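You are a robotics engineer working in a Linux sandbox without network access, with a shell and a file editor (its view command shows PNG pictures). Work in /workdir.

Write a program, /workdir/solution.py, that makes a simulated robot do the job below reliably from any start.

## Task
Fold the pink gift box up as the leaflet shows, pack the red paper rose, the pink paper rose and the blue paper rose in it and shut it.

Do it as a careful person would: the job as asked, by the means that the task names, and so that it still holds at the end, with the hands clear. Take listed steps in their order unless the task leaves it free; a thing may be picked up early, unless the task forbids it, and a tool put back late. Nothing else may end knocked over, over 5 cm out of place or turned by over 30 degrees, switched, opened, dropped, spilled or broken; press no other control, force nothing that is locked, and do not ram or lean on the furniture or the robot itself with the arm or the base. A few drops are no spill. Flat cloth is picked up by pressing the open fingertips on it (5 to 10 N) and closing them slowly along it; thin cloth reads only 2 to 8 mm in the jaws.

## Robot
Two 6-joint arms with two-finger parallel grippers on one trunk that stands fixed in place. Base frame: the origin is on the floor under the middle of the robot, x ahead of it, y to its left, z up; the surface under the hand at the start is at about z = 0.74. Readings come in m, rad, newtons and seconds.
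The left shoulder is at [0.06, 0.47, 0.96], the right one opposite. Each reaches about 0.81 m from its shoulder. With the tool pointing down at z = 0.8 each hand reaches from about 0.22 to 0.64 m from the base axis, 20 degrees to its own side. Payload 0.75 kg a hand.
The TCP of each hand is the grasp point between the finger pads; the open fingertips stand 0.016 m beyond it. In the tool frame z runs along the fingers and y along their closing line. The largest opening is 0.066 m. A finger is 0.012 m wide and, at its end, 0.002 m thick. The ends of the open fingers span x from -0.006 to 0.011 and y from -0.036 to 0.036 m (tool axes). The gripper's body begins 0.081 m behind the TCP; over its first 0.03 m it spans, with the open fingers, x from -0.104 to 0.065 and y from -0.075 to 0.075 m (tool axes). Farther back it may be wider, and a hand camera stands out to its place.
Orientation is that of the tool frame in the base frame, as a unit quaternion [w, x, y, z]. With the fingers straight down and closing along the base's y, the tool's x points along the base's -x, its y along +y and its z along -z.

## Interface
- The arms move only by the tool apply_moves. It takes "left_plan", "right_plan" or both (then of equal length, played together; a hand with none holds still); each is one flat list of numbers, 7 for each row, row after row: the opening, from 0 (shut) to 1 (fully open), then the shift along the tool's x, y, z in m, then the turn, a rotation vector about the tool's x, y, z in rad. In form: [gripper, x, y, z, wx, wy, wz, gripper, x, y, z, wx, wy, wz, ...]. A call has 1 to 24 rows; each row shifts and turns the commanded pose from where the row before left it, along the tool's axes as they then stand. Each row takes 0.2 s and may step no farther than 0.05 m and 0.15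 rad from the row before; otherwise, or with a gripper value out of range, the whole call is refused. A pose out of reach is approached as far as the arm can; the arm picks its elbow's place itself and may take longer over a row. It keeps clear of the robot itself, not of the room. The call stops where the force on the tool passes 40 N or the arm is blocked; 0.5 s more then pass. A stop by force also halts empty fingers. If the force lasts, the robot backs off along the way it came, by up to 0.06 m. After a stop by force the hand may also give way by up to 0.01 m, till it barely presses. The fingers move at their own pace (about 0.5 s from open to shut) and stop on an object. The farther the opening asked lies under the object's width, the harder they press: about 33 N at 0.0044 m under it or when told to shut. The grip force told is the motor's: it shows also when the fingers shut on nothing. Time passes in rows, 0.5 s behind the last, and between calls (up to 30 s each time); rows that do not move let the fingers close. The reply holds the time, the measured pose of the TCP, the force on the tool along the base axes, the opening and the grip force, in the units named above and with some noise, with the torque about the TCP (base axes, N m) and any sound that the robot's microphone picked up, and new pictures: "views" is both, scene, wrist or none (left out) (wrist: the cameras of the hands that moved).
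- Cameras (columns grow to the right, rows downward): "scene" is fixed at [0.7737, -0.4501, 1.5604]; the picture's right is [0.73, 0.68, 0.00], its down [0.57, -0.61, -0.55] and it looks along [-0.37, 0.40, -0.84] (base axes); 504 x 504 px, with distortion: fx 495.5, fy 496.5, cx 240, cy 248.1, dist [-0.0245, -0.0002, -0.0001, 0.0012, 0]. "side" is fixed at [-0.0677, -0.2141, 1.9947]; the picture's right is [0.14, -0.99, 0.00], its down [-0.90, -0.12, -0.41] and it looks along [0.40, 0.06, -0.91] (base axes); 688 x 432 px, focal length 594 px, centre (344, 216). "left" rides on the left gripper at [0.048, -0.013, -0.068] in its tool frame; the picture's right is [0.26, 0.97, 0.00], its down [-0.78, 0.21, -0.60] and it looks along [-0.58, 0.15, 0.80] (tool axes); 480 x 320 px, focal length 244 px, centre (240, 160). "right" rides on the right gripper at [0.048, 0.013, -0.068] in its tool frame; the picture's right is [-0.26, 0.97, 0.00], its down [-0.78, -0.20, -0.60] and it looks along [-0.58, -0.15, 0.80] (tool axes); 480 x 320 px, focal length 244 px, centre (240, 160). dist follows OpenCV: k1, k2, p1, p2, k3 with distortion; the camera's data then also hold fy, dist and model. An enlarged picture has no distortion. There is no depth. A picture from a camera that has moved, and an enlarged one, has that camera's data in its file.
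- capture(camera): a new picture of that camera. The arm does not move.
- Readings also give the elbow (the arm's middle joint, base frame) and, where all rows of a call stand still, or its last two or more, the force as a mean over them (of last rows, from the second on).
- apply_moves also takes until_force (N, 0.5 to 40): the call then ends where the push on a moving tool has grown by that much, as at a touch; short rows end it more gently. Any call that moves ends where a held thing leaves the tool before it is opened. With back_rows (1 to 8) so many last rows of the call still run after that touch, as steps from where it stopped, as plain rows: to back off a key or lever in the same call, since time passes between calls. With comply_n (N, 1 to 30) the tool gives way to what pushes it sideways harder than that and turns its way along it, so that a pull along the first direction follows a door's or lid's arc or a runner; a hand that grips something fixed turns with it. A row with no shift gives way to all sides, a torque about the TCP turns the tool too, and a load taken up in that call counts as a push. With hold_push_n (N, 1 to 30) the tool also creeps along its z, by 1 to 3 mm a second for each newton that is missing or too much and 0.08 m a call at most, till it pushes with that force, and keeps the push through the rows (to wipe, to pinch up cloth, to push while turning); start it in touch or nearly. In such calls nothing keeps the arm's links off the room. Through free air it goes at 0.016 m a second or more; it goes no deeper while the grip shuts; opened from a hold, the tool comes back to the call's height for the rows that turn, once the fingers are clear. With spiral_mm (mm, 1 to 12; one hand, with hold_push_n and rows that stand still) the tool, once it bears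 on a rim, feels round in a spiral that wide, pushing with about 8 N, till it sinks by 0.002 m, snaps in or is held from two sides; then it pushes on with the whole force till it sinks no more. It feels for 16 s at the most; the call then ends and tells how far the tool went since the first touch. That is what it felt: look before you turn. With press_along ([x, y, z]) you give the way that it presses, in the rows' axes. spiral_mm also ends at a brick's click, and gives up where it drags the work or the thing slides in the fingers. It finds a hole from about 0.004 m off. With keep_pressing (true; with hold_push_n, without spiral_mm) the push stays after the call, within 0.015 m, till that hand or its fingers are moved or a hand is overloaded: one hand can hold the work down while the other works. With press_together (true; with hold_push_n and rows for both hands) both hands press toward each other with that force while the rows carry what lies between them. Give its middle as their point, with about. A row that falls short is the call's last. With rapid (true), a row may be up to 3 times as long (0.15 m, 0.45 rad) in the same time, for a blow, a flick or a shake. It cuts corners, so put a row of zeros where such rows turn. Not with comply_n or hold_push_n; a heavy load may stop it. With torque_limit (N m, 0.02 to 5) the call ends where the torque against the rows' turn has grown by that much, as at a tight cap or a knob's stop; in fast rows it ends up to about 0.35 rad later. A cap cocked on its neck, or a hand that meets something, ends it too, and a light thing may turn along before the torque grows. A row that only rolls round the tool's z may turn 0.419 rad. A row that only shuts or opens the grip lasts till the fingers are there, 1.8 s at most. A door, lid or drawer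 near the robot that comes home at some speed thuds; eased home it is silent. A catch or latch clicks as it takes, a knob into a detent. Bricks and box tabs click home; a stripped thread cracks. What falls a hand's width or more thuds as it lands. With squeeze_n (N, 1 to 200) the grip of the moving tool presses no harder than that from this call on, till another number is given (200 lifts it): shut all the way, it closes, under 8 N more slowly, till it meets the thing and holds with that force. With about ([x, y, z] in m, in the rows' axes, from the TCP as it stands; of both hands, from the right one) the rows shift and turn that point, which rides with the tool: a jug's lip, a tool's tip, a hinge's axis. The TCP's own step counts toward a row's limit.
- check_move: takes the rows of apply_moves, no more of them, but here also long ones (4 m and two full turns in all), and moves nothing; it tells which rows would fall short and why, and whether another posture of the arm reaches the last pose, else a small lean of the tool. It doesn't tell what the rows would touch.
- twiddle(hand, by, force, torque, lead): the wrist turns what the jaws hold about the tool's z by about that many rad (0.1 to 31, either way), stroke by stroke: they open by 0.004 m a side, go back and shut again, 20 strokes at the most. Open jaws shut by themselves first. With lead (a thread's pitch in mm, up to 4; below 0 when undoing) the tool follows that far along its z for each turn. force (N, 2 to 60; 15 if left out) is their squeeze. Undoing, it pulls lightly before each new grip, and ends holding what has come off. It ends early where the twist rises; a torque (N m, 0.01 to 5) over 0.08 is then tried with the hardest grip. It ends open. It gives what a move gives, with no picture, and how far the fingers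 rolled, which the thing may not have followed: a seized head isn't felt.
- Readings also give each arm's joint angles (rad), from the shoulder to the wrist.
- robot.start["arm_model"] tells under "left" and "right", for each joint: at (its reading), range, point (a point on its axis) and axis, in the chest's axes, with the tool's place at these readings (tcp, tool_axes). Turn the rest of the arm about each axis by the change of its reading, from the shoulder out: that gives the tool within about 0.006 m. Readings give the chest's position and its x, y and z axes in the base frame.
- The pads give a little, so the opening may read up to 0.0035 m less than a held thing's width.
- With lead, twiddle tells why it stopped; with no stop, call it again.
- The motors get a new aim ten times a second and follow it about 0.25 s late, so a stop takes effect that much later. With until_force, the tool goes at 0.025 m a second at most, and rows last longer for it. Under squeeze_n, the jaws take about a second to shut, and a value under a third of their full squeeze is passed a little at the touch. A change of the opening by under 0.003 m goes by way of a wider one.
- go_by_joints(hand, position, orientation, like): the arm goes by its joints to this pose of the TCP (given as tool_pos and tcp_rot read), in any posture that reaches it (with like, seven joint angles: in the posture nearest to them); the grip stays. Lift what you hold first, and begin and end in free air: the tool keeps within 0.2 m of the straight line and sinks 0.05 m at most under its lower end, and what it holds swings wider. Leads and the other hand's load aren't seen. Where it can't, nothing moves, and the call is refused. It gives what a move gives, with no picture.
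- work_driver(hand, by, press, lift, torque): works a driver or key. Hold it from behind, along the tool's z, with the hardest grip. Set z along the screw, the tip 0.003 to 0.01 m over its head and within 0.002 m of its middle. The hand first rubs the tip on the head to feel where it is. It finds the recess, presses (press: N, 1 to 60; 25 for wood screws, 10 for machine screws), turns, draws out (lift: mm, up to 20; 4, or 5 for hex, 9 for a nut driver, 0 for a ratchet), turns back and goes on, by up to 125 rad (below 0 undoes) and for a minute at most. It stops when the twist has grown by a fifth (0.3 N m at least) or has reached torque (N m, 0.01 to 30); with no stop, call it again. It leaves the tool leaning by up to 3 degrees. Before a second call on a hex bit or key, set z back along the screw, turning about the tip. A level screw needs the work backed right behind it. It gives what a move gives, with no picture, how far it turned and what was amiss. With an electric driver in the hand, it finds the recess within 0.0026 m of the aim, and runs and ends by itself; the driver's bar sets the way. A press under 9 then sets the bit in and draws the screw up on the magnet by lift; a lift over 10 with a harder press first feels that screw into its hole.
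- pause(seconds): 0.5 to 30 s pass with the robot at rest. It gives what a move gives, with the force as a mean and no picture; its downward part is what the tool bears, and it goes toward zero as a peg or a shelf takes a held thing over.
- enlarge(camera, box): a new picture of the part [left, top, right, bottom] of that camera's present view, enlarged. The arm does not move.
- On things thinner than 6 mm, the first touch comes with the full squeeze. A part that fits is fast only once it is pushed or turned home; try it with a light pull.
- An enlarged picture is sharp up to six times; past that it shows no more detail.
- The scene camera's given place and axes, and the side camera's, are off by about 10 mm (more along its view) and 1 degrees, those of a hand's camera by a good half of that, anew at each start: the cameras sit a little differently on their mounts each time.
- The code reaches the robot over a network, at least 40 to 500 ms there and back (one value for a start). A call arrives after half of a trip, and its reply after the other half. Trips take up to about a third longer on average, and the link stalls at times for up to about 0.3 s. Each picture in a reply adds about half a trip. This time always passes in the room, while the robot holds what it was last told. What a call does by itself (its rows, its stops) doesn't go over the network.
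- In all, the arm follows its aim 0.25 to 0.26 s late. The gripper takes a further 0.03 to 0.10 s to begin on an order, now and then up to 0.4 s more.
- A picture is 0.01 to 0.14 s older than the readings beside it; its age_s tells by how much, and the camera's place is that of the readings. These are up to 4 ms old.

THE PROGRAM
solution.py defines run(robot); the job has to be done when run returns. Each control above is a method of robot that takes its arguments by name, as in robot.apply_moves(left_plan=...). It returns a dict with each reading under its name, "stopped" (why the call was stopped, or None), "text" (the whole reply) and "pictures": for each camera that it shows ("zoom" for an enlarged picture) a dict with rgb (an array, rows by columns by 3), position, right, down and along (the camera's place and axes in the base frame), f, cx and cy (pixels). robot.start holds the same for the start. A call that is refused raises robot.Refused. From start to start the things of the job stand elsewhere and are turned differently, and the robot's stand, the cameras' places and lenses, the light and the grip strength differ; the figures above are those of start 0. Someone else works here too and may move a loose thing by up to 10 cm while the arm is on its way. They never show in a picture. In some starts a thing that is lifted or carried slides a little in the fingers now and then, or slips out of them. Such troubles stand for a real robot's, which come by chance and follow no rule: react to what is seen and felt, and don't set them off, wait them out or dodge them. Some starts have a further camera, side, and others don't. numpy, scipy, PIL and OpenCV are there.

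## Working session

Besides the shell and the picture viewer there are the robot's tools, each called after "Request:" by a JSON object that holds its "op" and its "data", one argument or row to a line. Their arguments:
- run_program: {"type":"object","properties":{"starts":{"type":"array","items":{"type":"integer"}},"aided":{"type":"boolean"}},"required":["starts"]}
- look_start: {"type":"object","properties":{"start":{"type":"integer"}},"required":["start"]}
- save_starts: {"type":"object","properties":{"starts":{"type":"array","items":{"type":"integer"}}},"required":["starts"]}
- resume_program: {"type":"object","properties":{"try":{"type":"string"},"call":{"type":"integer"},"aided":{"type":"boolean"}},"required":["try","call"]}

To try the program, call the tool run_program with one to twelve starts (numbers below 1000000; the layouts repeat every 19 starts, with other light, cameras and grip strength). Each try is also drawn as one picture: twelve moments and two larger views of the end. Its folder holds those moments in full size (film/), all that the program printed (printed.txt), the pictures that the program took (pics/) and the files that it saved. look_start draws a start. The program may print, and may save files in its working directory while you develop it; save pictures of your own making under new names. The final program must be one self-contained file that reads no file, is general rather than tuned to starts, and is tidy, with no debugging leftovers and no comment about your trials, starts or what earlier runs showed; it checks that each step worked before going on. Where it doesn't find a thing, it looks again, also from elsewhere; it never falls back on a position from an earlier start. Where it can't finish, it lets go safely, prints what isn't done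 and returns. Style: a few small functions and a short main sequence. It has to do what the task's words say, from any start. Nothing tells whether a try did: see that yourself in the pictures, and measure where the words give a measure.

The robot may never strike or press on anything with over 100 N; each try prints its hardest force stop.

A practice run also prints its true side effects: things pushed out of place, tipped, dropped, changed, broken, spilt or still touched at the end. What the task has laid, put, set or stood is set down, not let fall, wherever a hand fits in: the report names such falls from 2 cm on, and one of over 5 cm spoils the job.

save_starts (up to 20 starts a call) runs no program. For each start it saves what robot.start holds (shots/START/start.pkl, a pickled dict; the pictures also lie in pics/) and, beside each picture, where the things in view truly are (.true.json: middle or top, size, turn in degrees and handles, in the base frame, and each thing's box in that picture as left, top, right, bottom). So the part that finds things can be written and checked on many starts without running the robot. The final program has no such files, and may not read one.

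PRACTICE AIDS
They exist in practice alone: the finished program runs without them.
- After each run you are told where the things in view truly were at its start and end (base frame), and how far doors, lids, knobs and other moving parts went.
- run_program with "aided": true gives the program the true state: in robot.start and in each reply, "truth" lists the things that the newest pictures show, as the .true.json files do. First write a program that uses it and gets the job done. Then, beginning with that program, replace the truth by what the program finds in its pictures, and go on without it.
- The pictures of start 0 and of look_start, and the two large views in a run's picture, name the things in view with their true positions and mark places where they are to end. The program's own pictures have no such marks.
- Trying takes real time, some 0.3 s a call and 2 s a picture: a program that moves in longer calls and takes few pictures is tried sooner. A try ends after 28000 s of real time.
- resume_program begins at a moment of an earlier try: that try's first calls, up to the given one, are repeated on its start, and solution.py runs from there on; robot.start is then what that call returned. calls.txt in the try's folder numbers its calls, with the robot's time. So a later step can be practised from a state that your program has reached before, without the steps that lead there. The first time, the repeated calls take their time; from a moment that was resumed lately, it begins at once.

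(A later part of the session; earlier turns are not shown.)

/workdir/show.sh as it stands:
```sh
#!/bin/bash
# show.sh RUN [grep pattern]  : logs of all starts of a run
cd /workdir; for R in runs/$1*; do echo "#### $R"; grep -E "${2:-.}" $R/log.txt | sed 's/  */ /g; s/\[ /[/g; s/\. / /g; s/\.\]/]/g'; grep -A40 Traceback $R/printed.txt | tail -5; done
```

```bash
cd /workdir; cat dev/roses.py; cat dev/steps.py
```

```text
# ---------------------------------------------------------------- roses

ROSES = ("red", "pink", "blue")
SLOTS = ((-20, -42), (20, -8), (-20, 26))       # their places in the box
PACKING_LEAN = 12
# balls (x, y, z, radius; mm from the fingertips, tool frame) that cover the open hand
HAND_BALLS = np.array([(0, sign * y, z, radius) for sign in (1, -1) for y, z, radius in ((36, -4, 4), (42, -30, 12), (48, -65, 18), (50, -112, 30))]
                      + [(0, 0, -112, 32), (45, 0, -86, 22), (-72, 0, -142, 34), (0, 0, -175, 45)]) * MM


def table_grid(cell, *heights):
    x, y, z = np.meshgrid(np.arange(0.15, 0.75, cell), np.arange(-0.45, 0.45, cell), np.add(heights, TABLE_Z), indexing="ij")
    return np.stack([x, y, z], -1)


def roses_in(view):
    """The places of the roses that a picture shows whole."""
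    grid = table_grid(0.002, 0.014)[:, :, 0]
    pixels = view.project(grid)
    pink, warm = (sample(image, pixels, outside=0) for image in (view.pink, view.warm))
    masks = {"red": (pink > 0.35) & (warm > 0.36), "pink": (pink > 0.29) & (warm < 0.36), "blue": warm < -0.2}
    found = {}
    for colour, mask in masks.items():
        count, labels = cv2.connectedComponents(thick(cv2.morphologyEx(np.uint8(mask), cv2.MORPH_CLOSE, disc(3)), 7))
        for blob in (np.uint8(labels == label) for label in range(1, count)):
            ring = cv2.dilate(blob, disc(9)) > cv2.dilate(blob, disc(5))
            if 950 < 4 * blob.sum() < 2800 and ((warm > 0.06) | (pink > 0.05))[ring].mean() > 0.75:
                found[colour] = grid[blob > 0].mean(axis=0)[:2]
    return found


class Room:
    """What stands on the table: all places behind which no picture shows the table, and the roses."""

    def __init__(self, views):
        sightings = [roses_in(view) for view in views]
        self.roses = {colour: np.median([seen[colour] for seen in sightings if colour in seen], axis=0)
                      for colour in ROSES if any(colour in seen for seen in sightings)}
        grid = table_grid(0.01, *np.arange(0.012, 0.22, 0.01))
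        solid = np.all([sample(view.known, view.project(grid), outside=0, order=0) == 0 for view in views], axis=0)
        solid[..., :7] |= solid[..., 7:9].all(axis=2, keepdims=True)       # a wooden foot looks like the table
        for place in self.roses.values():
            solid[np.linalg.norm(grid[..., :2] - place, axis=-1) < 0.036] = False
        self.corner, self.distances = grid[0, 0, 0], distance_transform_edt(~np.logical_and.accumulate(solid, axis=2)) * 0.01

    def space(self, points, others):
        """How far the points are from all that stands fixed, and from these other points."""
        fixed = map_coordinates(self.distances, ((points - self.corner) / 0.01).T, order=1, mode="nearest") - 0.005
        return np.minimum(fixed, np.linalg.norm(points[:, None] - others, axis=2).min(axis=1))

    def clearance(self, pose, box, held):
        """The least distance of the open hand from all things but the rose of this colour."""
        others = np.array([(*place + 0.017 * heading(angle), TABLE_Z + 0.022)
                           for colour, place in self.roses.items() if colour != held for angle in range(0, 360, 45)])
        card = box.points()
        others = np.r_[others.reshape(-1, 3), card[card[:, 2] > TABLE_Z + 0.01], [[0, 0, 0]]]
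        return (self.space(carry(pose, HAND_BALLS[:, :3]), others) - HAND_BALLS[:, 3]).min()


def look_left(rig, point, distance, spin=0):
    """A picture of a point anywhere on the table, from the left hand."""
    lean = np.interp(point[0], [0.33, 0.62], [5, -20]), np.interp(point[1], [-0.1, 0.3], [28, 0])
    return rig.look("left", point, distance, lean, spin, least=0.135)


def survey(rig, views=()):
    """Looks over the table, and again from nearer if a rose is missing."""
    views = list(views)
    rig.park("right")
    for distance in (350, 260):
        views += [look_left(rig, point, distance) for point in ((0.3, 0.3), (0.32, 0.08), (0.46, 0.08), (0.58, 0), (0.58, 0.22), (0.44, 0.3))]
        views += [look_left(rig, (0.43, y), distance, -90) for y in (0.28, 0.18, 0.08, -0.03)]
        room = Room(views)
        if len(room.roses) == len(ROSES):
            return room
    raise Failed("not all three roses were found")


def sight_rose(rig, room, colour):
    """A close look at where the rose should be; where it is not, a search."""
    for distance in (230, 370, 230, None, 230):
        seen = roses_in(look_left(rig, room.roses[colour], distance)) if distance else survey(rig).roses
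        moved = colour not in seen or np.linalg.norm(seen[colour] - room.roses[colour]) > 0.04
        room.roses.update(seen)
        if distance == 230 and not moved:
            return
    raise Failed(f"the {colour} rose was not found")


def rose_pose(place, lean, toward, height=7):
    """The wrist leans toward this direction; the fingers close across it."""
    return hand_pose(planar(*place, np.radians(toward)), (0, 0, height), (lean, 0), 180)


def best_grasp(arm, room, box, colour, place, lean):
    """The clearance and the pose of the roomiest hold, with this lean, of a rose at this place."""
    options = [(-1, 0, None)]
    for toward in range(20, 240, 12):
        pose = rose_pose(place, lean, toward * HANDS[arm.name])
        joints = [arm.posture(lifted(pose, height)) for height in (-0.008, 0.1)]
        if all(angles is not None and angles[4] > 0.3 and abs(angles[5]) < 2.2 for angles in joints):
            options.append((min(room.clearance(pose, box, colour), 0.02), -abs(toward - 110), pose))
    return max(options, key=lambda option: option[:2])[::2]


def holds_rose(arm):
    return 0.026 < arm.opening < 0.048


def grip_rose(rig, hand, pose):
    rig.hop(hand, lifted(pose, 0.04), 0.135, grip=1)
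    rig.fly(hand, pose)
    rig.go(hand, pose, grip=0, squeeze_n=5)
    for _ in range(4):
        before = rig.arms[hand].opening
        rig.wait(0.5)
        if before - rig.arms[hand].opening < 0.0005:
            break


def carry_rose(rig, hand, room, box, colour, start, end, least=0.045):
    """Takes the rose at one pose and sets it down at the other, as low as the way allows. Tells whether it arrived."""
    arm = rig.arms[hand]
    way = [nudged(start, gap(start, end) * share) for share in np.linspace(0, 1, 20)]
    height = next((height for height in (least, 0.07, 0.095) if min(room.clearance(at_least(pose, height), box, colour) for pose in way) > 0.008), 0.14)
    grip_rose(rig, hand, start)
    for pose in (at_least(start, height), at_least(end, height), lifted(end, 0.008), end):
        if holds_rose(arm):
            (rig.go if pose is end else rig.fly)(hand, pose, step=0.02)
    arrived = holds_rose(arm)
    rig.go(hand, arm.goal, grip=(arm.opening + 0.009) / FULL_OPENING if arrived else 0.7, squeeze_n=200)
    rig.go(hand, at_least(arm.goal, 0.1))
    if arrived:
        room.roses[colour] = end[:2, 3]
    return arrived


def nearest(points, others):
    """For each point, the level distance to the nearest of the others."""
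    return np.linalg.norm(np.atleast_2d(points)[:, None, :2] - others[:, :2], axis=2).min(axis=1)


def move_rose(rig, room, box, colour, taboo):
    """Takes a rose to a free spot away from the taboo points. One that only the right hand reaches is passed on to the left."""
    place = room.roses[colour]
    grasps = [(*best_grasp(rig.arms[hand], room, box, colour, place, lean), hand, lean)
              for hand, lean in product(HANDS, (PACKING_LEAN, 24, 34, 42))]
    _, start, hand, lean = max(grasps, key=lambda grasp: min(grasp[0], 0.006))
    if start is None:
        raise Failed(f"the {colour} rose is out of reach")
    taboo, margin, next_lean = (taboo, 0.07, PACKING_LEAN) if hand == "left" else (box.points(), 0.04, 34)
    others = np.array([(*other, TABLE_Z + 0.02) for name, other in room.roses.items() if name != colour])
    spots = table_grid(0.015, 0.02).reshape(-1, 3)
    spots = spots[(spots[:, 0] > 0.27) & (room.space(spots, others) > 0.05)]
    for arm, arm_lean in ((rig.arms[hand], lean), (rig.arms["left"], next_lean)):
        spots = spots[nearest(spots, arm.points[:1]) < 0.565 + 0.2 * np.sin(np.radians(arm_lean))]
    spots = spots[nearest(spots, taboo) > margin]
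    costs = nearest(spots, place[None]) - 6 * np.minimum(room.space(spots, others), 0.085)
    for spot in spots[np.argsort(costs)][:60, :2]:
        clearance, end = best_grasp(rig.arms[hand], room, box, colour, spot, lean)
        if clearance > 0.008 and best_grasp(rig.arms["left"], room, box, colour, spot, next_lean)[0] > 0.008:
            if hand == "right":
                rig.park("left")
            carry_rose(rig, hand, room, box, colour, start, end)
            return rig.park("right")
    raise Failed(f"there is no free spot for the {colour} rose")


def clear_roses(rig, room, box):
    """Moves the roses that lie where the box is to be dragged and folded, or too far off to be packed."""
    turns = [(*SIDES_PLACE[:2], angle) for angle in np.linspace(box.place[2], 0, 4)]
    path, work = (np.concatenate([box.points(place)[::3] for place in places])
                  for places in (np.linspace(box.place, SIDES_PLACE, 8), turns + [FRONT_PLACE, WINGS_PLACE]))

    def misplaced(colour):
        place = room.roses[colour]
        return (nearest(place, path) < 0.035 or nearest(place, work) < 0.056
                or best_grasp(rig.arms["left"], room, box, colour, place, PACKING_LEAN)[0] < 0.002)
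    for colour in sorted(ROSES, key=lambda colour: -room.roses[colour][1]):
        for _ in range(5):
            if misplaced(colour):
                sight_rose(rig, room, colour)
            if not misplaced(colour):
                break
            move_rose(rig, room, box, colour, np.r_[path, work])
    rig.park("left")


# ---------------------------------------------------------------- the steps

FRONT = ("front wall", "wall top", "inner wall")
LID = ("back wall", "lid")
# hand, middle of the crease, its spin, the panel's depth, the angle to bend it to, the most roll, the angle that is enough
RAISING = {
    "far side": ("right", (71.5, 0), 90, 43.2, 168, 33, 89),
    "near side": ("right", (-71.5, 0), -90, 43.2, 168, 33, 89),
    "inner wall": ("left", (0, 123), 90, 44, 148, 23, 12),
    "far wing": ("right", (68, -203), 90, 34.4, 155, 38, 85),
    "near wing": ("right", (-68, -203), -90, 34.4, 155, 33, 85),
    "flap": ("right", (0, -262.7), 90, 34.2, 108, 38, 53),
}


def astray(box, place, slack):
    way = box.place - place
    return np.linalg.norm(way[:2]) > slack or abs(way[2]) > 6 * slack


def settle(rig, box, place, slack=0.012):
    """Brings the box to its place by its far side, once that stands."""
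    for _ in range(4):
        if box.angles["far side"] < 70 or not astray(box, place, slack):
            return
        rig.park("left")
        shift(rig, box, place)
        observe(rig, box, "right", (0, -20), ["far side"], 300)
    raise Failed("the box could not be brought within reach of both hands")


def lay_out(rig, box):
    """Drags the flat blank to where it is folded, and calibrates the arms anew there."""
    for count in range(5):
        observe(rig, box, "right", (0, -30), distance=330)
        if np.linalg.norm((box.place - SIDES_PLACE)[:2]) < 0.014:
            rig.park("right")
            return count and calibrate(rig, box)
        drag(rig, box, SIDES_PLACE)
    raise Failed("the flat box could not be brought within reach of both hands")


def raise_panel(rig, box, name, place):
    hand, crease, spin, depth, top, most_roll, enough = RAISING[name]
    loose = [name] + [ear for ear, (parent, *_) in PANELS.items() if parent == name]
    full_passes = 0
    for _ in range(10):
        observe(rig, box, hand, np.multiply(crease, 0.9), loose)
        angle = box.angles[name] if box.angles[name] > 4 else 0
        if angle > enough - 2 * full_passes + 2 * (full_passes > 0):
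            return
        if name != "far side":
            settle(rig, box, place, 0.015)
        if hand == "left":
            rig.park("right")
        fold_pass(rig, hand, box.pose @ frame(about(2, PANELS[name][2]), np.r_[crease, 0] * MM), spin, depth, angle, top, most_roll)
        full_passes += angle > 0.5 * enough
    raise Failed(f"the {name} does not stay up")


def fold_ears(rig, box, end):
    """One hand holds the box down at its other end while the other folds both ears in."""
    worker, holder, held, sign = ("left", "right", (0, -140), 1) if end == "front" else ("right", "left", (0, 100), -1)
    ears = {f"{side} {end} ear": x for side, x in SIDES.items()}
    settle(rig, box, FRONT_PLACE)
    rig.park(worker)
    hold(rig, holder, box, held, 20)
    for _ in range(6):
        observe(rig, box, worker, (0, sign * 80), [*ears, "far side", "near side"])
        ear = next((ear for ear in ears if box.angles[ear] < 68), None)
        if ear is None:
            return let_go(rig, holder)
        fold_ear(rig, worker, box, ears[ear], sign, box.angles[ear])
        box.angles[ear] = 85
    raise Failed(f"the {end} ears do not stay in")


def fold_front(rig, box):
    """The front wall goes up; wall top and inner wall are rolled in until their tabs sit in the slots."""
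    raise_panel(rig, box, "inner wall", FRONT_PLACE)
    guesses = ()
    for _ in range(7):
        if not rig.arms["right"].push.any():
            observe(rig, box, "left", (0, 70), FRONT, guesses=guesses)
            if box.angles["front wall"] > 82 and sum(box.angles[name] for name in FRONT) > 240:
                box.angles.update(dict.fromkeys([*FRONT, "far front ear", "near front ear"], 90))
                return
            settle(rig, box, FRONT_PLACE, 0.02)
            rig.park("left")
            hold(rig, "right", box, (0, -30), 30)
        observe(rig, box, "left", (0, 90), FRONT, guesses=guesses)
        if box.angles["front wall"] < 22:
            raise_front(rig, box)
            guesses = (40, 8, 41), (0, 5, 45)
        else:
            roll_front(rig, box)
            lock_front(rig, box)
            rig.park("right")
            guesses = (90, 90, 90), (63, 35, 83)
    raise Failed("the front wall does not lock")


def raise_back_wall(rig, box):
    settle(rig, box, LID_PLACE)
    rig.park("right")
    hold(rig, "left", box, (0, -30), 30)
    observe(rig, box, "right", (0, -220), ["flap"])
    for _ in range(3):
        lift_lid(rig, box)
        observe(rig, box, "right", (0, -130), LID, 350, [(37, 0)])
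        if box.angles["back wall"] > 22:
            push_lid(rig, box, 0)
            rig.wait(5)
            rig.move({"right": [pushing_lid(box, wall, 6, 18) for wall in (80, 70, 60, 48)] + [pushing_lid(box, 45, 3, 18, 20)]})
            rig.park("right")
            return let_go(rig, "left")
    raise Failed("the back wall does not stay up")


def packed(rig, room, box):
    """The roses that are seen in the box."""
    room.roses.update(roses_in(observe(rig, box, "left", (0, -10), LID, 300)))
    return [colour for colour in ROSES if np.abs(carry(inverse(box.pose), np.r_[room.roses[colour], TABLE_Z])[:2]).max() < 0.066]


def pack_roses(rig, room, box):
    for _ in range(10):
        inside = packed(rig, room, box)
        if len(inside) == len(ROSES):
            return
        colour, slot = next(pair for pair in zip(ROSES, SLOTS) if pair[0] not in inside)
        sight_rose(rig, room, colour)
        clearance, start = best_grasp(rig.arms["left"], room, box, colour, room.roses[colour], PACKING_LEAN)
        if clearance < -0.004:
            move_rose(rig, room, box, colour, box.points())
            continue
        end = rose_pose(carry(box.pose, np.r_[slot, 0] * MM)[:2], PACKING_LEAN, 90 + np.degrees(box.place[2]), 7 + CARD)
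        carry_rose(rig, "left", room, box, colour, start, end, 0.066)
    raise Failed("not all roses are in the box")


def shut_lid(rig, box):
    for _ in range(5):
        hold(rig, "left", box, (45, 73), 38, 46.5, pressing(24, -3 * box.pose[:2, 1]))
        observe(rig, box, "right", (0, -110), LID, 360)
        push_lid(rig, box, 60)
        tuck_flap(rig, box)
        rig.park("right")
        rig.wait(5)
        observe(rig, box, "left", (0, -20), LID, 360, [(88, 92), (52, 40)])
        if box.angles["back wall"] > 78 and box.angles["back wall"] + box.angles["lid"] > 173:
            return
    raise Failed("the lid does not stay shut")
```

```bash
cd /workdir; cat dev/moves.py; cat dev/dbg.py
```

```text
# ---------------------------------------------------------------- moving and holding the box

# where the box lies for the several steps: there both hands reach what they must
SIDES_PLACE, FRONT_PLACE, WINGS_PLACE, LID_PLACE = (0.368, -0.085, 0), (0.33, -0.05, 0), (0.375, -0.03, 0), (0.305, -0.05, 0)


def drag(rig, box, target):
    """Slides the flat blank over the table with the open fingertips on its base."""
    def at(place, push=NO_PUSH, height=CARD):
        return hand_pose(planar(*place), (0, 0, height)), 1, push
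    way = target - box.place
    pulling = pressing(18, 5 * unit(way[:2]) * min(1, np.linalg.norm(way[:2]) / 0.02))
    rig.hop("right", at(box.place, height=55)[0], grip=1)
    rig.fly("right", at(box.place, height=9)[0])
    rig.move({"right": [at(box.place), at(box.place, pressing(18)), at(box.place + 0.1 * way, pulling), at(target, pulling),
                        at(target, pressing(12)), at(target, pressing(4)), at(target, height=6), at(target, height=60)]},
             step=0.012, swing=0.04)
    box.place = np.array(target)


def shift(rig, box, target):
    """Slides and turns the box by its raised far side."""
    angle = box.angles["far side"]

    def at(place, lift=0):
        return hand_pose(planar(*place), (71.5 + 23 * np.cos(np.radians(angle)), -20, 24 + lift), (90 - angle, 0), 90)
    rig.hop("right", at(box.place, 40), grip=0.45)
    rig.fly("right", at(box.place))
    rig.go("right", at(box.place), grip=0)
    rig.go("right", at(box.place, 2), at(target, 2), step=0.015, swing=0.05)
    rig.go("right", at(target), grip=0.45)
    rig.go("right", at(target, 55))
    box.place = np.array(target)


def hold(rig, hand, box, point, lean, height=CARD, push=pressing(20)):
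    """Presses the box on the table with the shut fingers, leaning toward the hand's own side."""
    def at(lift):
        return hand_pose(box.pose, (*point, height + 0.5 + lift), (0, HANDS[hand] * lean), HANDS[hand] * 90)
    rig.hop(hand, at(25 if height > CARD else 47), 0.09, grip=0)
    rig.fly(hand, at(6))
    rig.move({hand: [(at(0), 0, NO_PUSH), (at(0), 0, push)]})


def let_go(rig, hand):
    pose = rig.arms[hand].goal
    rig.go(hand, lifted(pose, 0.004), lifted(pose, 0.08))


# ---------------------------------------------------------------- raising a flat panel
# One fingertip presses the card down behind the crease. The other pinches the panel's edge, lifts it as the hand
# rolls, and then bends it far over as the fingers close, because the crease springs back by two fifths.

SEATED = -2.6       # the roll at which the outer fingertip stands on the table


def straddle(hinge, spin, back, roll, opening, force=0, lift=0, pinch=0):
    """The inner fingertip stands on the card, back mm behind the hinge; the hand is rolled inward about it."""
    inner = np.array([-back, 0, CARD + lift])
    pose = hand_pose(hinge, inner + about(1, -roll)[:, 0] * (opening / 2 + 1.4), (-roll, 0), spin)
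    down = np.array([0, 0, -force])
    return pose, np.clip((opening - pinch) / 66, 0, 1), np.r_[down, np.cross(carry(hinge, inner * MM) - pose[:3, 3], down)]


def panel_edge(depth, back, angle):
    """The panel's outer corner, seen from the inner fingertip."""
    return [back, -CARD / 2] + depth * heading(angle) + CARD / 2 * heading(angle - 90)


def carrying_roll(depth, back, start, angle):
    """Roll that keeps the edge, met at the angle start, at the same place on the outer finger."""
    x, z = panel_edge(depth, back, start)
    up = z + x * np.radians(2.3)
    x, z = panel_edge(depth, back, angle)
    return np.degrees(np.arctan2(z, x) - np.arcsin(up / np.hypot(x, z)))


def touching_opening(depth, back, angle, roll):
    """Opening at which the outer finger touches the panel."""
    a, r = np.radians([angle, roll])
    by_edge = panel_edge(depth, back, angle) @ (heading(roll) - 0.08 * heading(roll + 90))
    by_tip = (back * np.sin(a) + CARD / 2 * (1 + np.cos(a))) / np.sin(a - r) if angle - roll > 80 else 0
    return max(by_edge, by_tip) - 1.4


def fold_steps(depth, back, start, top, most_roll):
    """Panel angles and hand rolls of a pass: the edge is first carried on the outer finger, then it slides along it."""
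    roll, steps = 0, []
    for angle in np.linspace(start, top, int((top - start) / 3) + 2)[1:]:
        if angle - roll < 57:
            roll = carrying_roll(depth, back, start, angle)
            if roll > most_roll + 1:
                break
        else:
            x, z = panel_edge(min(0.72 * depth, back - 9), back, angle)
            roll = min(most_roll, roll + 1.8, np.degrees(np.arctan2(z, x)) if angle > 120 else 90)
            x, z = panel_edge(depth, back, angle)
            if x + (z - 2) * np.tan(np.radians(roll + 4)) < 1.5:
                break
        steps.append((angle, roll))
    return steps[::-2][::-1]


def fold_pass(rig, hand, hinge, spin, depth, start, top, most_roll):
    """Bends a panel of this depth from the angle start toward top, as far as one grip takes it."""
    arm, press, flat = rig.arms[hand], 27, start < 8
    reach = back = min(46, 63 - depth * heading(start) @ [1, -0.05])
    seated = SEATED if flat else -1.1
    pinch = [5, 3.3, 2.7, 2] if flat else [3.5, 2.5, 1.5, 0] if start < 24 else [1.5, 1.5, 1, 0]

    def stance(*numbers, **more):
        return straddle(hinge, spin, back, *numbers, **more)

    def bend(steps):
        """Follows the steps and tells by how much farther than reckoned the edge was felt."""
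        rig.follow(hand, [stance(roll, touching_opening(depth, reach, angle, roll), press - np.interp(angle, [100, 130], [0, 6]),
                                 pinch=np.interp(angle - roll, [15, 25, 35, 50], pinch)) for angle, roll in steps])
        return (arm.opening / MM + arm.squeeze / 20 - touching_opening(depth, reach, *steps[-1])) / heading(steps[-1][1])[0]
    rig.hop(hand, stance(seated, 66, lift=50)[0], grip=1)
    rig.fly(hand, stance(seated, 66, lift=7)[0])
    rig.move({hand: [stance(seated, 66, lift=1), stance(seated, 66, press)]})
    press -= np.clip(arm.load[2] - 27, 0, 8)
    if start == 0 and arm.load[2] > 15:       # the touch tells the card's true height
        inner = min(carry(inverse(hinge) @ arm.pose, np.outer([1, -1], [0, arm.opening / 2, 0])), key=lambda tip: tip[0])
        arm.correct(arm.errors - np.eye(18)[11] * np.clip(inner[2] / MM - CARD, -3, 3) * MM)
    for roll in (seated, seated, -2.0, -1.2) if flat else [seated] * (2 if start < 24 else 1):
        reach += bend([(start, roll)]) * (start < 24)
    for part in filter(len, np.split(fold_steps(depth, reach, start, top, most_roll), [1, 2, 3, 5, 8] if flat else [])):
        reach += bend(part)
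        angle, roll = part[-1]
        if flat and arm.squeeze < 2:
            break
    else:
        for _ in range(5 if start > 24 and top > 145 else 0):
            if arm.pose[2, 3] > arm.goal[2, 3] + 0.0025:
                rig.wait(2)
        rig.wait(3 if flat else 5)
    opening = arm.opening / MM
    rig.follow(hand, [stance(roll, wider, 14) for wider in np.linspace(opening, 66, int((66 - opening) / 10) + 2)]
               + [stance(roll, 66, lift=4), stance(roll, 66, lift=30), stance(0, 66, lift=50)])


# ---------------------------------------------------------------- the ears and the front

def fold_ear(rig, hand, box, side, end, start):
    """Pinches the ear at a corner (given by the signs of its X and Y) and swings it far round."""
    def at(angle, height=24):
        x, y = [71.5, 73.3] + 36 * heading(90 + angle)
        return hand_pose(box.pose, (side * x, end * y, height), (0, 0), side * end * (angle - 90))
    rig.hop(hand, at(start, 65), grip=0.55)
    rig.fly(hand, at(start))
    rig.go(hand, at(start), grip=0.01)
    rig.go(hand, *map(at, np.linspace(start, 150, 11)[1:]), swing=0.14)
    rig.wait(5)
    rig.go(hand, *map(at, np.linspace(150, 88, 4)[1:]), swing=0.14)
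    rig.go(hand, at(88), grip=0.35)
    rig.go(hand, at(88, 75))


def wall_point(angles, along, out=CARD / 2):
    """(Y, Z) on the inner wall, this far from its crease; the angles are those of front wall, wall top and inner wall."""
    wall, top, inner = np.cumsum(angles)
    return [76.5, CARD / 2] + 43.2 * heading(wall) + 6.7 * heading(top) + along * heading(inner) + out * heading(inner - 90)


def front_stance(box, tip, lean, opening, finger=0, aside=0, force=0):
    """The tip of the finger toward the lid (-1) or away from it (1), or their middle (0), is at (Y, Z)."""
    middle = tip - finger * opening / 2 * heading(-lean)
    return hand_pose(box.pose, (38 * aside, *middle), (10 * aside, lean)), np.clip(opening / 66, 0, 1), pressing(force)


def raise_front(rig, box):
    """Scoops up the inner wall, pinches it, bends its crease and swings the front wall up by it."""
    bent = box.angles["wall top"] + box.angles["inner wall"]

    def scoop(bend, off=0):
        tip = wall_point((0, 3, bend - 3), 40.5) - np.interp(bend, [20, 70], [9, 15]) * heading(67) + [off, 0]
        return front_stance(box, tip, 20, 26, 1)

    def pinched(wall, lean, opening=0, force=0):
        return front_stance(box, wall_point((wall, 3, 87 - lean - wall), 25, 0), lean, opening, force=force)
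    rig.hop("left", lifted(scoop(bent, 8)[0], 0.04), grip=0.4)
    rig.fly("left", scoop(bent, 8)[0])
    rig.move({"left": [scoop(bend) for bend in np.linspace(bent, 68, 6)]})
    rig.move({"left": [pinched(0, 20, 3), pinched(0, 20)]}, step=0.005)
    rig.follow("left", [pinched(0, lean, force=14) for lean in (15, 5, -5, -15, -22)])
    rig.wait(4)
    rig.follow("left", [pinched(wall, -10) for wall in range(0, 81, 10)])
    rig.wait(4)
    rig.follow("left", [pinched(wall, -10) for wall in (70, 60, 50)] + [pinched(48, -10, 30)])
    rig.go("left", lifted(rig.arms["left"].goal, 0.05))


def roll_front(rig, box):
    """Pushes the front wall upright, rolls the inner wall over the ears and pinches the two walls together."""
    def pushing(angles, off=0):
        return front_stance(box, wall_point(angles, 28, CARD) + [off, 0], 22, 48, -1, 1)

    def rolling(slope):
        top, lean = np.interp(slope, [175, 240], [20, 50]), np.interp(slope, [185, 230], [20, 4])
        tip = wall_point((91, top, slope - 91 - top), 29, 3)
        return front_stance(box, tip, lean, (np.interp(slope, [170, 195], [90, 78]) - tip[0]) / heading(lean)[0], -1, 1)

    def closing(opening, height, force=0):
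        return front_stance(box, np.array([78 - max(0, 9 - opening) / 2, height]), 3, opening, 1, 1, force)
    angles = np.array([box.angles[name] for name in FRONT])
    start, grip, _ = pushing(angles, 12)
    rig.hop("left", lifted(start, 0.04), 0.11, grip=grip)
    rig.fly("left", start)
    rig.move({"left": [pushing(np.maximum(angles, least)) for least in ((55, 10, 48), (72, 13, 54), (90, 17, 58))]}, step=0.012)
    rig.follow("left", [rolling(slope) for slope in (175, 180, 185, 190, 195, 205, 215, 225, 232) if slope > 90 + angles[1:].sum()], step=0.012)
    rig.follow("left", [closing(*stage) for stage in ((24, 22), (22, 19), (18, 17), (12, 16), (6, 15))])
    rig.follow("left", [closing(0, 14, 4)])
    rig.wait(4)
    rig.follow("left", [closing(7.7, 17, 4)])


def lock_front(rig, box):
    """The right hand presses the wall top until the tabs click home; then both hands let go."""
    def at(y, height):
        return hand_pose(box.pose, (-50, y, height), (-12, -15), -90)
    rig.go("right", hand_pose(box.pose, (0, -30, 70), (0, -30), -90), at(-10, 70))
    rig.fly("right", at(70, 70))
    rig.fly("right", at(70, 55))
    rig.go("right", at(70, 47))
    for force in (18, 26, 31, 36):
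        rig.go("right", at(70, 45), push=pressing(force))
        rig.wait(1.5)
        if rig.arms["right"].load[2] > 31:
            break
    rig.wait(3)
    rig.go("right", at(70, 48), at(70, 70), at(-40, 80))
    pose = rig.arms["left"].pose
    rig.go("left", pose, grip=0.6)
    rig.go("left", lifted(pose, 0.06))


# ---------------------------------------------------------------- the lid

def lid_point(wall, lid, along, out=CARD / 2):
    """(Y, Z) on the lid, this far from its crease; the angles are those of the back wall and the lid."""
    return ([76.5, CARD / 2] + 43.5 * heading(wall) + along * heading(wall + lid) + out * heading(wall + lid - 90)) * [-1, 1]


def lift_lid(rig, box):
    """Pinches the flap and swings lid and back wall up as one."""
    flap, start = box.angles["flap"], max(0, box.angles["back wall"])

    def pinching(wall, opening=0):
        grip = lid_point(wall, 0, 142.7 + min(wall, 20) / 10, 0) + 21 * heading(180 - wall - flap)
        return hand_pose(box.pose, (0, *grip), (0, min(wall + flap - 88, 24))), opening / 66, NO_PUSH
    rig.hop("right", pinching(start)[0] @ frame(origin=(0, 0, -0.03)), grip=0.33)
    rig.fly("right", pinching(start)[0])
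    rig.move({"right": [pinching(start)]})
    rig.follow("right", [pinching(wall) for wall in np.linspace(start, 65, 14)[1:]])
    rig.wait(4)
    rig.follow("right", [pinching(wall) for wall in (56, 48, 40)] + [pinching(37, 30)])
    rig.go("right", rig.arms["right"].goal @ frame(origin=(0, 0, -0.04)))


def pushing_lid(box, wall, lid, overlap, off=0):
    """The shut fingers push from behind; their tips reach this far down from the lid's far end."""
    slope = wall + lid
    lean = np.interp(slope, [25, 90], [-48, -35])
    tip = lid_point(wall, lid, 142.7, CARD + off) + overlap * heading(-max(slope, 111 + lean))
    return hand_pose(box.pose, (0, *tip), (0, lean)), 0, NO_PUSH


def push_lid(rig, box, end):
    """Pushes the back wall upright and the lid to the angle end. The fingers slide up the lid, so that the wall yields first."""
    wall, lid = box.angles["back wall"], box.angles["lid"]
    first, bent = pushing_lid(box, wall, lid, 32)[0], 1.3 * lid + 8
    rig.hop("right", frame(origin=-box.pose[:3, 1] * 0.025) @ first, first[2, 3] - TABLE_Z + 0.09, grip=0)
    path = [pushing_lid(box, wall + (90 - wall) * share, lid + (bent - lid) * min(1, 3 * share), 32 - 14 * share)
            for share in np.linspace(0, 1, int((90 - wall) / 7) + 2)]
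    rig.follow("right", path + [pushing_lid(box, 90, angle, 18) for angle in np.linspace(bent, max(end, bent), 8)[1:]])


def tuck_flap(rig, box):
    """The left hand cradles the lid's edge between its fingers, bends the flap in and lowers the lid; the right backs the wall."""
    def cradling(slope, flap, opening, off=(0, 0)):
        face = lid_point(90, slope - 90, 142.7, 0) + 20 * heading(180 - slope - flap) + CARD / 2 * heading(270 - slope - flap)
        return hand_pose(box.pose, (0, *face + (opening / 2 + 0.7) * heading(138) + off), (0, 42)), opening / 66, NO_PUSH

    def backing(off=0):
        return hand_pose(box.pose, (0, -79.2 - off, 37), (0, -35)), 0, NO_PUSH

    def shutting(slope, lean, off=0, force=0):
        middle = lid_point(90, slope - 90, 130, CARD / 2 + off) + 12.7 * heading(-lean)
        return hand_pose(box.pose, (0, *middle), (0, lean)), 24 / 66, pressing(force)
    flap, pose = box.angles["flap"], rig.arms["left"].goal
    rig.go("left", lifted(pose, 0.004), frame(origin=box.pose[:3, 1] * 0.05) @ lifted(pose, 0.02))
    rig.fly("left", cradling(150, flap, 31, (60, 20))[0], cradling(150, flap, 31, (10, 22))[0], grip=31 / 66)
    rig.move({"left": [cradling(150, flap, 31), cradling(155, flap, 31)]}, step=0.01)
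    rig.go("right", lifted(rig.arms["right"].goal, 0.02), lifted(backing(15)[0], 0.06))
    rig.fly("right", backing(12)[0])
    leads = {hand: np.zeros(3) for hand in HANDS}
    for stage in ((155, flap, 31), (156, 85, 31), (158, 108, 31), (160, 108, 24), (165, 108, 24), (170, 106, 24)):
        rig.insist({"left": cradling(*stage), "right": backing()}, leads)
    rig.move({"left": [shutting(170, 42), shutting(171, 25), shutting(173, 8)], "right": [backing()] * 3}, step=0.008)
    rig.move({"left": [shutting(181, 0), shutting(181, 0, force=4)]}, step=0.006)
    rig.wait(5)
    rig.move({"left": [shutting(180, 0, 2), shutting(180, 0, 50)]})
    rig.move({"right": [backing(5), backing(30)]}, step=0.01)
    rig.go("right", lifted(backing(30)[0], 0.08))

import pickle, time, os
np.set_printoptions(precision=1,suppress=True,linewidth=200)
LOG=open('log.txt','w')
def log(*a): print(*a,file=LOG,flush=True)
TRUE={'far side':'left side','near side':'right side','far front ear':'left front ear','near front ear':'right front ear','far back ear':'left back ear','near back ear':'right back ear','far wing':'left lid wing','near wing':'right lid wing','flap':'lid flap'}
SHORT={'far side':'Fs','near side':'Ns','far front ear':'FF','near front ear':'NF','far back ear':'FB','near back ear':'NB','front wall':'fw','wall top':'wt','inner wall':'iw','back wall':'bw','lid':'lid','far wing':'Fw','near wing':'Nw','flap':'fl'}
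class Spy:
    """wraps the robot, keeps the truth"""
    def __init__(s,robot):
        s._r=robot; s.Refused=robot.Refused; s.start=robot.start; s.truth={}; s.roses=[]; s.n=0; s.fresh=set(); s.clock=0; s.eat(robot.start)
    def eat(s,r):
        s.clock=r.get('clock',s.clock)
        roses=[t['centre'] for t in r.get('truth',[]) if t['name']=='paper rose']
        if roses: s.roses=roses
        for t in r.get('truth',[]):
            k=t['name'].replace('pink gift box','').strip(); s.truth[k]=t; s.fresh.add(k)
        if 'click' in r['text'] or 'thud' in r['text']: log('   call',s.n,'SOUND',[l for l in r['text'].split('\n') if 'sound' in l or 'click' in l or 'thud' in l])
        if r['stopped'] and 'left the tool' not in r['stopped']: log('   call',s.n,'STOPPED',r['stopped'][:150])
        if 'out of reach' in r['text']: log('   call',s.n,[l[:150] for l in r['text'].split('\n') if 'out of reach' in l])
        return r
    def __getattr__(s,n):
        def f(**k):
            try: r=getattr(s._r,n)(**k)
            except s.Refused as e: s.n+=1; log('   call',s.n,'REFUSED',str(e)[:200]); raise
            s.n+=1; return s.eat(r)
        return f
    def now(s,n): return s.truth.get(TRUE.get(n,n),{}).get('now',np.nan)
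    def angles(s):
        return ' '.join(f"{v}={s.now(k):.0f}" for k,v in SHORT.items() if abs(s.now(k))>1.5)
    def place(s):
        t=s.truth.get('',dict(centre=[np.nan]*3,yaw=np.nan)); return np.array([t['centre'][0],t['centre'][1],np.radians((t['yaw']%360)-180)])
MEM={}; SNAPS=open('snaps.pkl','wb'); VIEWS=open('looks.pkl','wb'); U=np.array([1e3,1e3,57.3])
def mark(rig,name):
    log(f'== [{rig.robot.n}] {rig.robot.clock:.0f}s',name,'|',rig.robot.angles(),rig.robot.place()*U)
    MEM['stage']=name; pickle.dump(dict(arms={h:a.__dict__ for h,a in rig.arms.items()},extra={k:vars(v) if isinstance(v,(Box,Room)) else v for k,v in MEM.items()},n=rig.robot.n,truth=rig.robot.truth),SNAPS); SNAPS.flush()
def begin(robot): return Rig(Spy(robot))
def restore(robot,blob):
    import base64
    d=pickle.loads(base64.b64decode(blob)); rig=Rig.__new__(Rig); rig.robot=Spy(robot); rig.robot.n=d['n']; rig.reply=robot.start; rig.arms={}
    rig.robot.truth={**d.get('truth',{}),**rig.robot.truth}
    for h,a in d['arms'].items(): rig.arms[h]=Arm.__new__(Arm); rig.arms[h].__dict__.update(a)
    for k,c in (('box',Box),('room',Room)):
        if k in d['extra']: MEM[k]=c.__new__(c); vars(MEM[k]).update(d['extra'][k])
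    return rig,MEM.get('box'),MEM.get('room')
def state(rig,tag,*hands):
    s=''; box=MEM['box'].pose
    for h in hands:
        a=rig.arms[h]; p=carry(inverse(box),a.pose[:3,3])*1e3; g=gap(a.goal,a.pose)
        s+=f" {h[0]}:{p} m{np.round(g[:3]@box[:3,:3]*1e3)} F{np.round(a.load[:3]@box[:3,:3])} op{a.opening*1e3:.1f},{a.squeeze:.0f}N"
    log(f'[{rig.robot.n}]',tag,s,'|',rig.robot.angles(),rig.robot.place()*U)
def wrap(owner,name):
    def deco(f):
        old=owner[name] if isinstance(owner,dict) else getattr(owner,name)
        new=lambda *a,**k: f(old,*a,**k)
        if isinstance(owner,dict): owner[name]=new
        else: setattr(owner,name,new)
    return deco
G=globals(); LAST={}
@wrap(Rig,'look')
def _(old,rig,hand,*a,**k):
    v=old(rig,hand,*a,**k); LAST['look']=LAST.get('look',-1)+1
    pickle.dump(dict(picture=v.picture,pose=v.pose,hand=hand,joints=v.joints,opening=v.opening,n=rig.robot.n,box=rig.robot.place(),roses=rig.robot.roses,guess='box' in MEM and (MEM['box'].place,dict(MEM['box'].angles)),
        angles={k:rig.robot.now(k) for k in SHORT}),VIEWS); VIEWS.flush()
    return v
@wrap(Match,'misfit')
def _(old,m):
    LAST['misfit']=r=old(m); LAST['x']=m.x; return r
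@wrap(G,'observe')
def _(old,rig,box,hand,point,loose=(),*a,**k):
    n=LAST.get('look',-1); rig.robot.fresh=set()
    try: v=old(rig,box,hand,point,loose,*a,**k)
    except Failed: log('   observe FAILED',LAST['misfit']); raise
    if '' not in rig.robot.fresh: rig.wait(.5)
    log(f'[{rig.robot.n}] see#{LAST["look"]}{"*"*(LAST["look"]-n-1)} {hand[0]} mf{LAST["misfit"]*1e3:.1f} at',np.round(box.place*U),'err',(box.place-rig.robot.place())*U,' '.join(f'{SHORT[k]}={box.angles[k]:.0f}/{rig.robot.now(k):.0f}' for k in loose))
    return v
@wrap(G,'least_squares')
def _(old,*a,**k):
    LAST['fit']=r=old(*a,**k); return r
@wrap(G,'measure_camera')
def _(old,*a):
    r=old(*a); LAST['good']=LAST.get('good','')+'01'[r is not None]; return r
@wrap(G,'fit_arms')
def _(old,rig,box,views):
    LAST['good']=''; p=box.place; r=old(rig,box,views); f=LAST['fit'].fun
    log(f'[{rig.robot.n}] calib',r,LAST['good'],f'std {f.std():.2f} max {abs(f).max():.1f} seed err',(p-rig.robot.place())*U,'err',(box.place-rig.robot.place())*U); return r
def rose_errors(rig,roses):
    return ' '.join(f"{c}{np.round(p*1e3)}e{min([np.linalg.norm(p-t[:2]) for t in rig.robot.roses]+[9])*1e3:.0f}" for c,p in roses.items())
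@wrap(G,'sight_rose')
def _(old,rig,room,colour):
    n=LAST.get('look',-1); old(rig,room,colour); log(f'[{rig.robot.n}] sight{"*"*(LAST["look"]-n-1)}',rose_errors(rig,{colour:room.roses[colour]}))
@wrap(G,'carry_rose')
def _(old,rig,hand,room,box,colour,start,end,*a):
    r=old(rig,hand,room,box,colour,start,end,*a)
    log(f'[{rig.robot.n}] carry',hand[0],colour,r,np.round(start[:2,3]*1e3),np.round(end[:2,3]*1e3),f'lean {np.degrees(np.arccos(-start[2,2])):.0f}'); return r
def traced(name):
    @wrap(G,name)
    def _(old,rig,*a,**k):
        log(f'   >[{rig.robot.n}] {name}') if VERBOSE else 0
        LAST['in']=name; r=old(rig,*a,**k); LAST['in']=''; return r
VERBOSE=()
for n_ in 'drag shift hold fold_pass fold_ear raise_front roll_front lock_front lift_lid push_lid tuck_flap'.split(): traced(n_)
@wrap(Rig,'move')
def _(old,rig,paths,*a,**k):
    r=old(rig,paths,*a,**k)
    if LAST.get('in') in VERBOSE: state(rig,'',*paths)
    return r
def stages(rig):
    M=MEM
    def find():
        for hand in HANDS: rig.park(hand)
        M['box'],views=find_blank(rig); M['room']=survey(rig,views); log(rose_errors(rig,M['room'].roses))
    yield 'find',find
    yield 'clear',lambda: clear_roses(rig,M['room'],M['box'])
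    yield 'lay out',lambda: lay_out(rig,M['box'])
    for n in ('far side','near side'): yield n,lambda: raise_panel(rig,M['box'],n,SIDES_PLACE)
    for e in ('back','front'): yield e+' ears',lambda: fold_ears(rig,M['box'],e)
    yield 'front',lambda: fold_front(rig,M['box'])
    for n in ('far wing','near wing','flap'): yield n,lambda: raise_panel(rig,M['box'],n,WINGS_PLACE)
    yield 'back wall',lambda: raise_back_wall(rig,M['box'])
    yield 'pack',lambda: pack_roses(rig,M['room'],M['box'])
    yield 'shut',lambda: shut_lid(rig,M['box'])
    yield 'end',lambda: [rig.park(h) for h in HANDS]
def play(robot,last='end',first=None):
    import traceback
    rig=restore(robot,BLOB)[0] if 'BLOB' in G else begin(robot); first=first or MEM.get('stage','find'); on=False
    try:
        for name,f in stages(rig):
            on|=name==first
            if on: mark(rig,name); f()
            if name==last: break
        mark(rig,'DONE')
    except Exception as e:
        log('EXC',repr(e),[(f.name,f.lineno) for f in traceback.extract_tb(e.__traceback__) if f.name not in '_ <lambda> play'.split()]); mark(rig,'FAILED')
```

```bash
cd /workdir; ls runs | tail -8; ls runs/064_start1; sed -n 15,30p runs/064_start1/calls.txt | cut -c1-400; ./show.sh 064_start1 | head -60; ./show.sh 065; cat dev/x.py
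```

```text
063_start10
063_start15
063_start4
064_start1
064_start10
064_start15
064_start4
065_start1
calls.txt
film
film.png
log.txt
looks.pkl
pics
printed.txt
snaps.pkl
solution.py
15 25.0 s apply_moves
16 26.3 s apply_moves
17 27.5 s pause
18 27.6 s capture
19 30.1 s apply_moves
20 31.7 s apply_moves
21 33.0 s pause
22 33.1 s capture
23 34.2 s apply_moves
24 37.0 s apply_moves
25 38.2 s pause
26 38.3 s capture
27 40.9 s apply_moves
28 42.1 s pause
29 42.2 s capture
30 44.3 s apply_moves
#### runs/064_start1
== [0] 0s find | [354 -61 -9]
 call 23 ["left hand out of reach, approached as far as the arm can: row 2 (row 2: the arm can't take that pose from this posture; short by 0.019 m and 0.087 rad"]
[70] calib True 11111111111111 std 0.67 max 2.5 seed err [-7.5 -22 -0.4] err [4.2 -2 -0.1]
red[537 153]e4 pink[349 169]e5 blue[634 74]e3
== [111] 156s clear | [354 -61 -9]
[115] sight pink[350 169]e5
[125] carry l pink False [350 169] [330 210] lean 12
[129] sight pink[344 160]e4
[136] carry l pink False [344 160] [330 210] lean 12
[141] sight pink[339 151]e5
[151] carry l pink False [339 151] [330 210] lean 12
[155] sight pink[335 136]e5
[162] carry l pink False [335 136] [330 210] lean 12
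[166] sight pink[316 124]e6
[178] carry l pink True [316 124] [330 210] lean 12
[183] sight blue[635 74]e4
[192] carry l blue False [635 74] [465 195] lean 42
[197] sight blue[663 54]e4
EXC Failed('the blue rose is out of reach') [('clear_roses', 984), ('move_rose', 949)]
== [197] 309s FAILED | [355 -66 -9]
#### runs/064_start10
== [0] 0s find | [441 -213 -11]
[51] calib True 111111111 std 0.73 max 2.8 seed err [-19.1 1.3 -1.9] err [7.3 -0.1 -0.3]
red[368 155]e7 pink[394 -4]e6 blue[540 106]e6
== [93] 129s clear | [441 -213 -11]
[97] sight red[369 156]e8
[109] carry l red True [369 156] [285 330] lean 12
[115] sight blue[541 106]e7
[127] carry l blue True [541 106] [540 135] lean 34
[132] sight pink[396 -4]e7
[145] carry l pink True [396 -4] [285 195] lean 12
== [149] 217s lay out | [441 -213 -11]
[153] see#23 r mf0.1 at [448 -214 -11] err [7.5 -0.8 -0.5] 
[162] see#24 r mf0.4 at [381 -100 -2] err [8.3 -1 -0.5] 
[170] see#25 r mf0.4 at [374 -87 -1] err [7.2 -1.6 -0.1] 
[234] calib True 11111111111111 std 0.70 max 2.8 seed err [7.2 -1.6 -0.1] err [6.6 0 0.1]
== [234] 340s far side | [367 -85 -1]
[238] see#40 r mf1.7 at [373 -85 -1] err [5.7 0.1 0.2] Fs=-0/0 FF=-2/0 FB=-3/0
[256] see#41 r mf2.5 at [364 -85 -0] err [5.5 2.5 0.6] Fs=8/10 FF=-2/0 FB=-7/0
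[269] see#42 r mf1.8 at [366 -88 -1] err [7 0.9 0.3] Fs=34/33 FF=0/0 FB=17/0
[281] see#43 r mf2.0 at [362 -90 -0] err [6.3 0.7 0.6] Fs=80/79 FF=-1/-1 FB=1/-1
[293] see#44 r mf2.0 at [346 -92 1] err [6.2 0.5 0.1] Fs=82/81 FF=-1/-1 FB=1/-1
[305] see#45 r mf1.7 at [322 -98 3] err [6 -0.7 0.2] Fs=82/81 FF=-0/-0 FB=1/-0
[322] see#46 r mf2.8 at [313 -100 5] err [6.6 -0 -0.1] Fs=86/85 FF=-0/-1 FB=-2/-1
== [322] 556s near side | Fs=85 [306 -100 5]
[326] see#47 r mf1.2 at [312 -98 5] err [5.9 2.4 -0 ] Ns=-3/1 NF=2/0 NB=8/0
[338] see#48 r mf1.8 at [365 -89 1] err [6.7 0.4 0.8] Fs=87/85
[356] see#49 r mf0.3 at [369 -89 0] err [4 -1.1 0 ] Ns=8/10 NF=2/0 NB=4/0
[369] see#50 r mf0.3 at [372 -86 -0] err [5.7 -0.2 -0.2] Ns=29/31 NF=1/0 NB=2/0
[381] see#51 r mf0.3 at [374 -83 -0] err [6.4 0.6 -0.3] Ns=74/74 NF=1/0 NB=1/0
[395] see#52 r mf0.1 at [375 -81 -0] err [3.7 0.3 0.7] Ns=95/95 NF=-43/-42 NB=-43/-42
== [395] 713s back ears | Fs=84 Ns=95 NF=-42 NB=-42 [371 -81 -1]
[407] see#53 r mf0.4 at [328 -46 -0] err [6.7 0.9 -0 ] Fs=86/85
[417] see#54 r mf0.1 at [330 -48 -0] err [7.2 0.8 0.5] FB=-1/-1 NB=-45/-42 Fs=86/85 Ns=95/95
[430] see#55 r mf0.1 at [329 -49 -1] err [6.5 -0.5 0.3] FB=88/87 NB=-45/-42 Fs=86/85 Ns=95/95
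EXC Failed('the right arm does not reach [0.2 -0.2 0.8]') [('fold_ears', 1367), ('fold_ear', 1140), ('go', 314), ('move', 274), ('rows', 263), ('row', 224), ('reach', 212)]
== [435] 797s FAILED | Fs=85 Ns=94 NF=-42 FB=87 NB=-45 [323 -49 -1]
#### runs/064_start15
== [0] 0s find | [322 -97 1]
#### runs/065_start1
[115] sight pink[349 169]e5
[[-0.2 1 0.1]
 [0.9 0.2 -0.2]
 [-0.2 0 -1 ]] [[0.4 0.9 -0.1]
 [0.9 -0.4 -0.2]
 [-0.2 0 -1 ]]
[116] l:[-56.3 238.6 131.7] m[-11 11 -3] F[-4 3 1] op66.1,0N | [354 -61 -9]
[117] l:[-63.8 242.2 49.7] m[-18 14 3] F[1 -1 2] op66.1,0N | [354 -61 -9]
[118] l:[-65.6 244.6 7.3] m[-20 17 0] F[1 -0 1] op66.1,0N | [354 -61 -9]
[119] l:[-66.2 245.1 4.9] m[-21 17 -2] F[-1 1 1] op0.2,0N | [354 -61 -9]
[120] wait l:[-66.2 245.1 4.8] m[-21 17 -2] F[-2 1 1] op0.2,0N | [354 -61 -9]
[121] l:[-66.3 245.2 4.7] m[-21 17 -2] F[-1 1 1] op46.4,0N | [354 -61 -9]
[122] l:[-60 240 97.8] m[-15 12 -2] F[0 0 -3] op46.4,0N | [354 -61 -9]
[122] carry l pink False [349 169] [330 210] lean 12
VERBOSE=('carry',)
@wrap(Rig,'wait')
def _(old,rig,s):
    old(rig,s)
    if LAST.get('in')=='carry': state(rig,'wait','left')
def run(robot):
    rig,box,room=restore(robot,BLOB)
    sight_rose(rig,room,'pink'); LAST['in']='carry'
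    start=best_grasp(rig.arms['left'],room,box,'pink',room.roses['pink'],12)[1]; end=best_grasp(rig.arms['left'],room,box,'pink',np.array([.33,.21]),12)[1]
    log(start[:3,:3],end[:3,:3])
    carry_rose(rig,'left',room,box,'pink',start,end)
```

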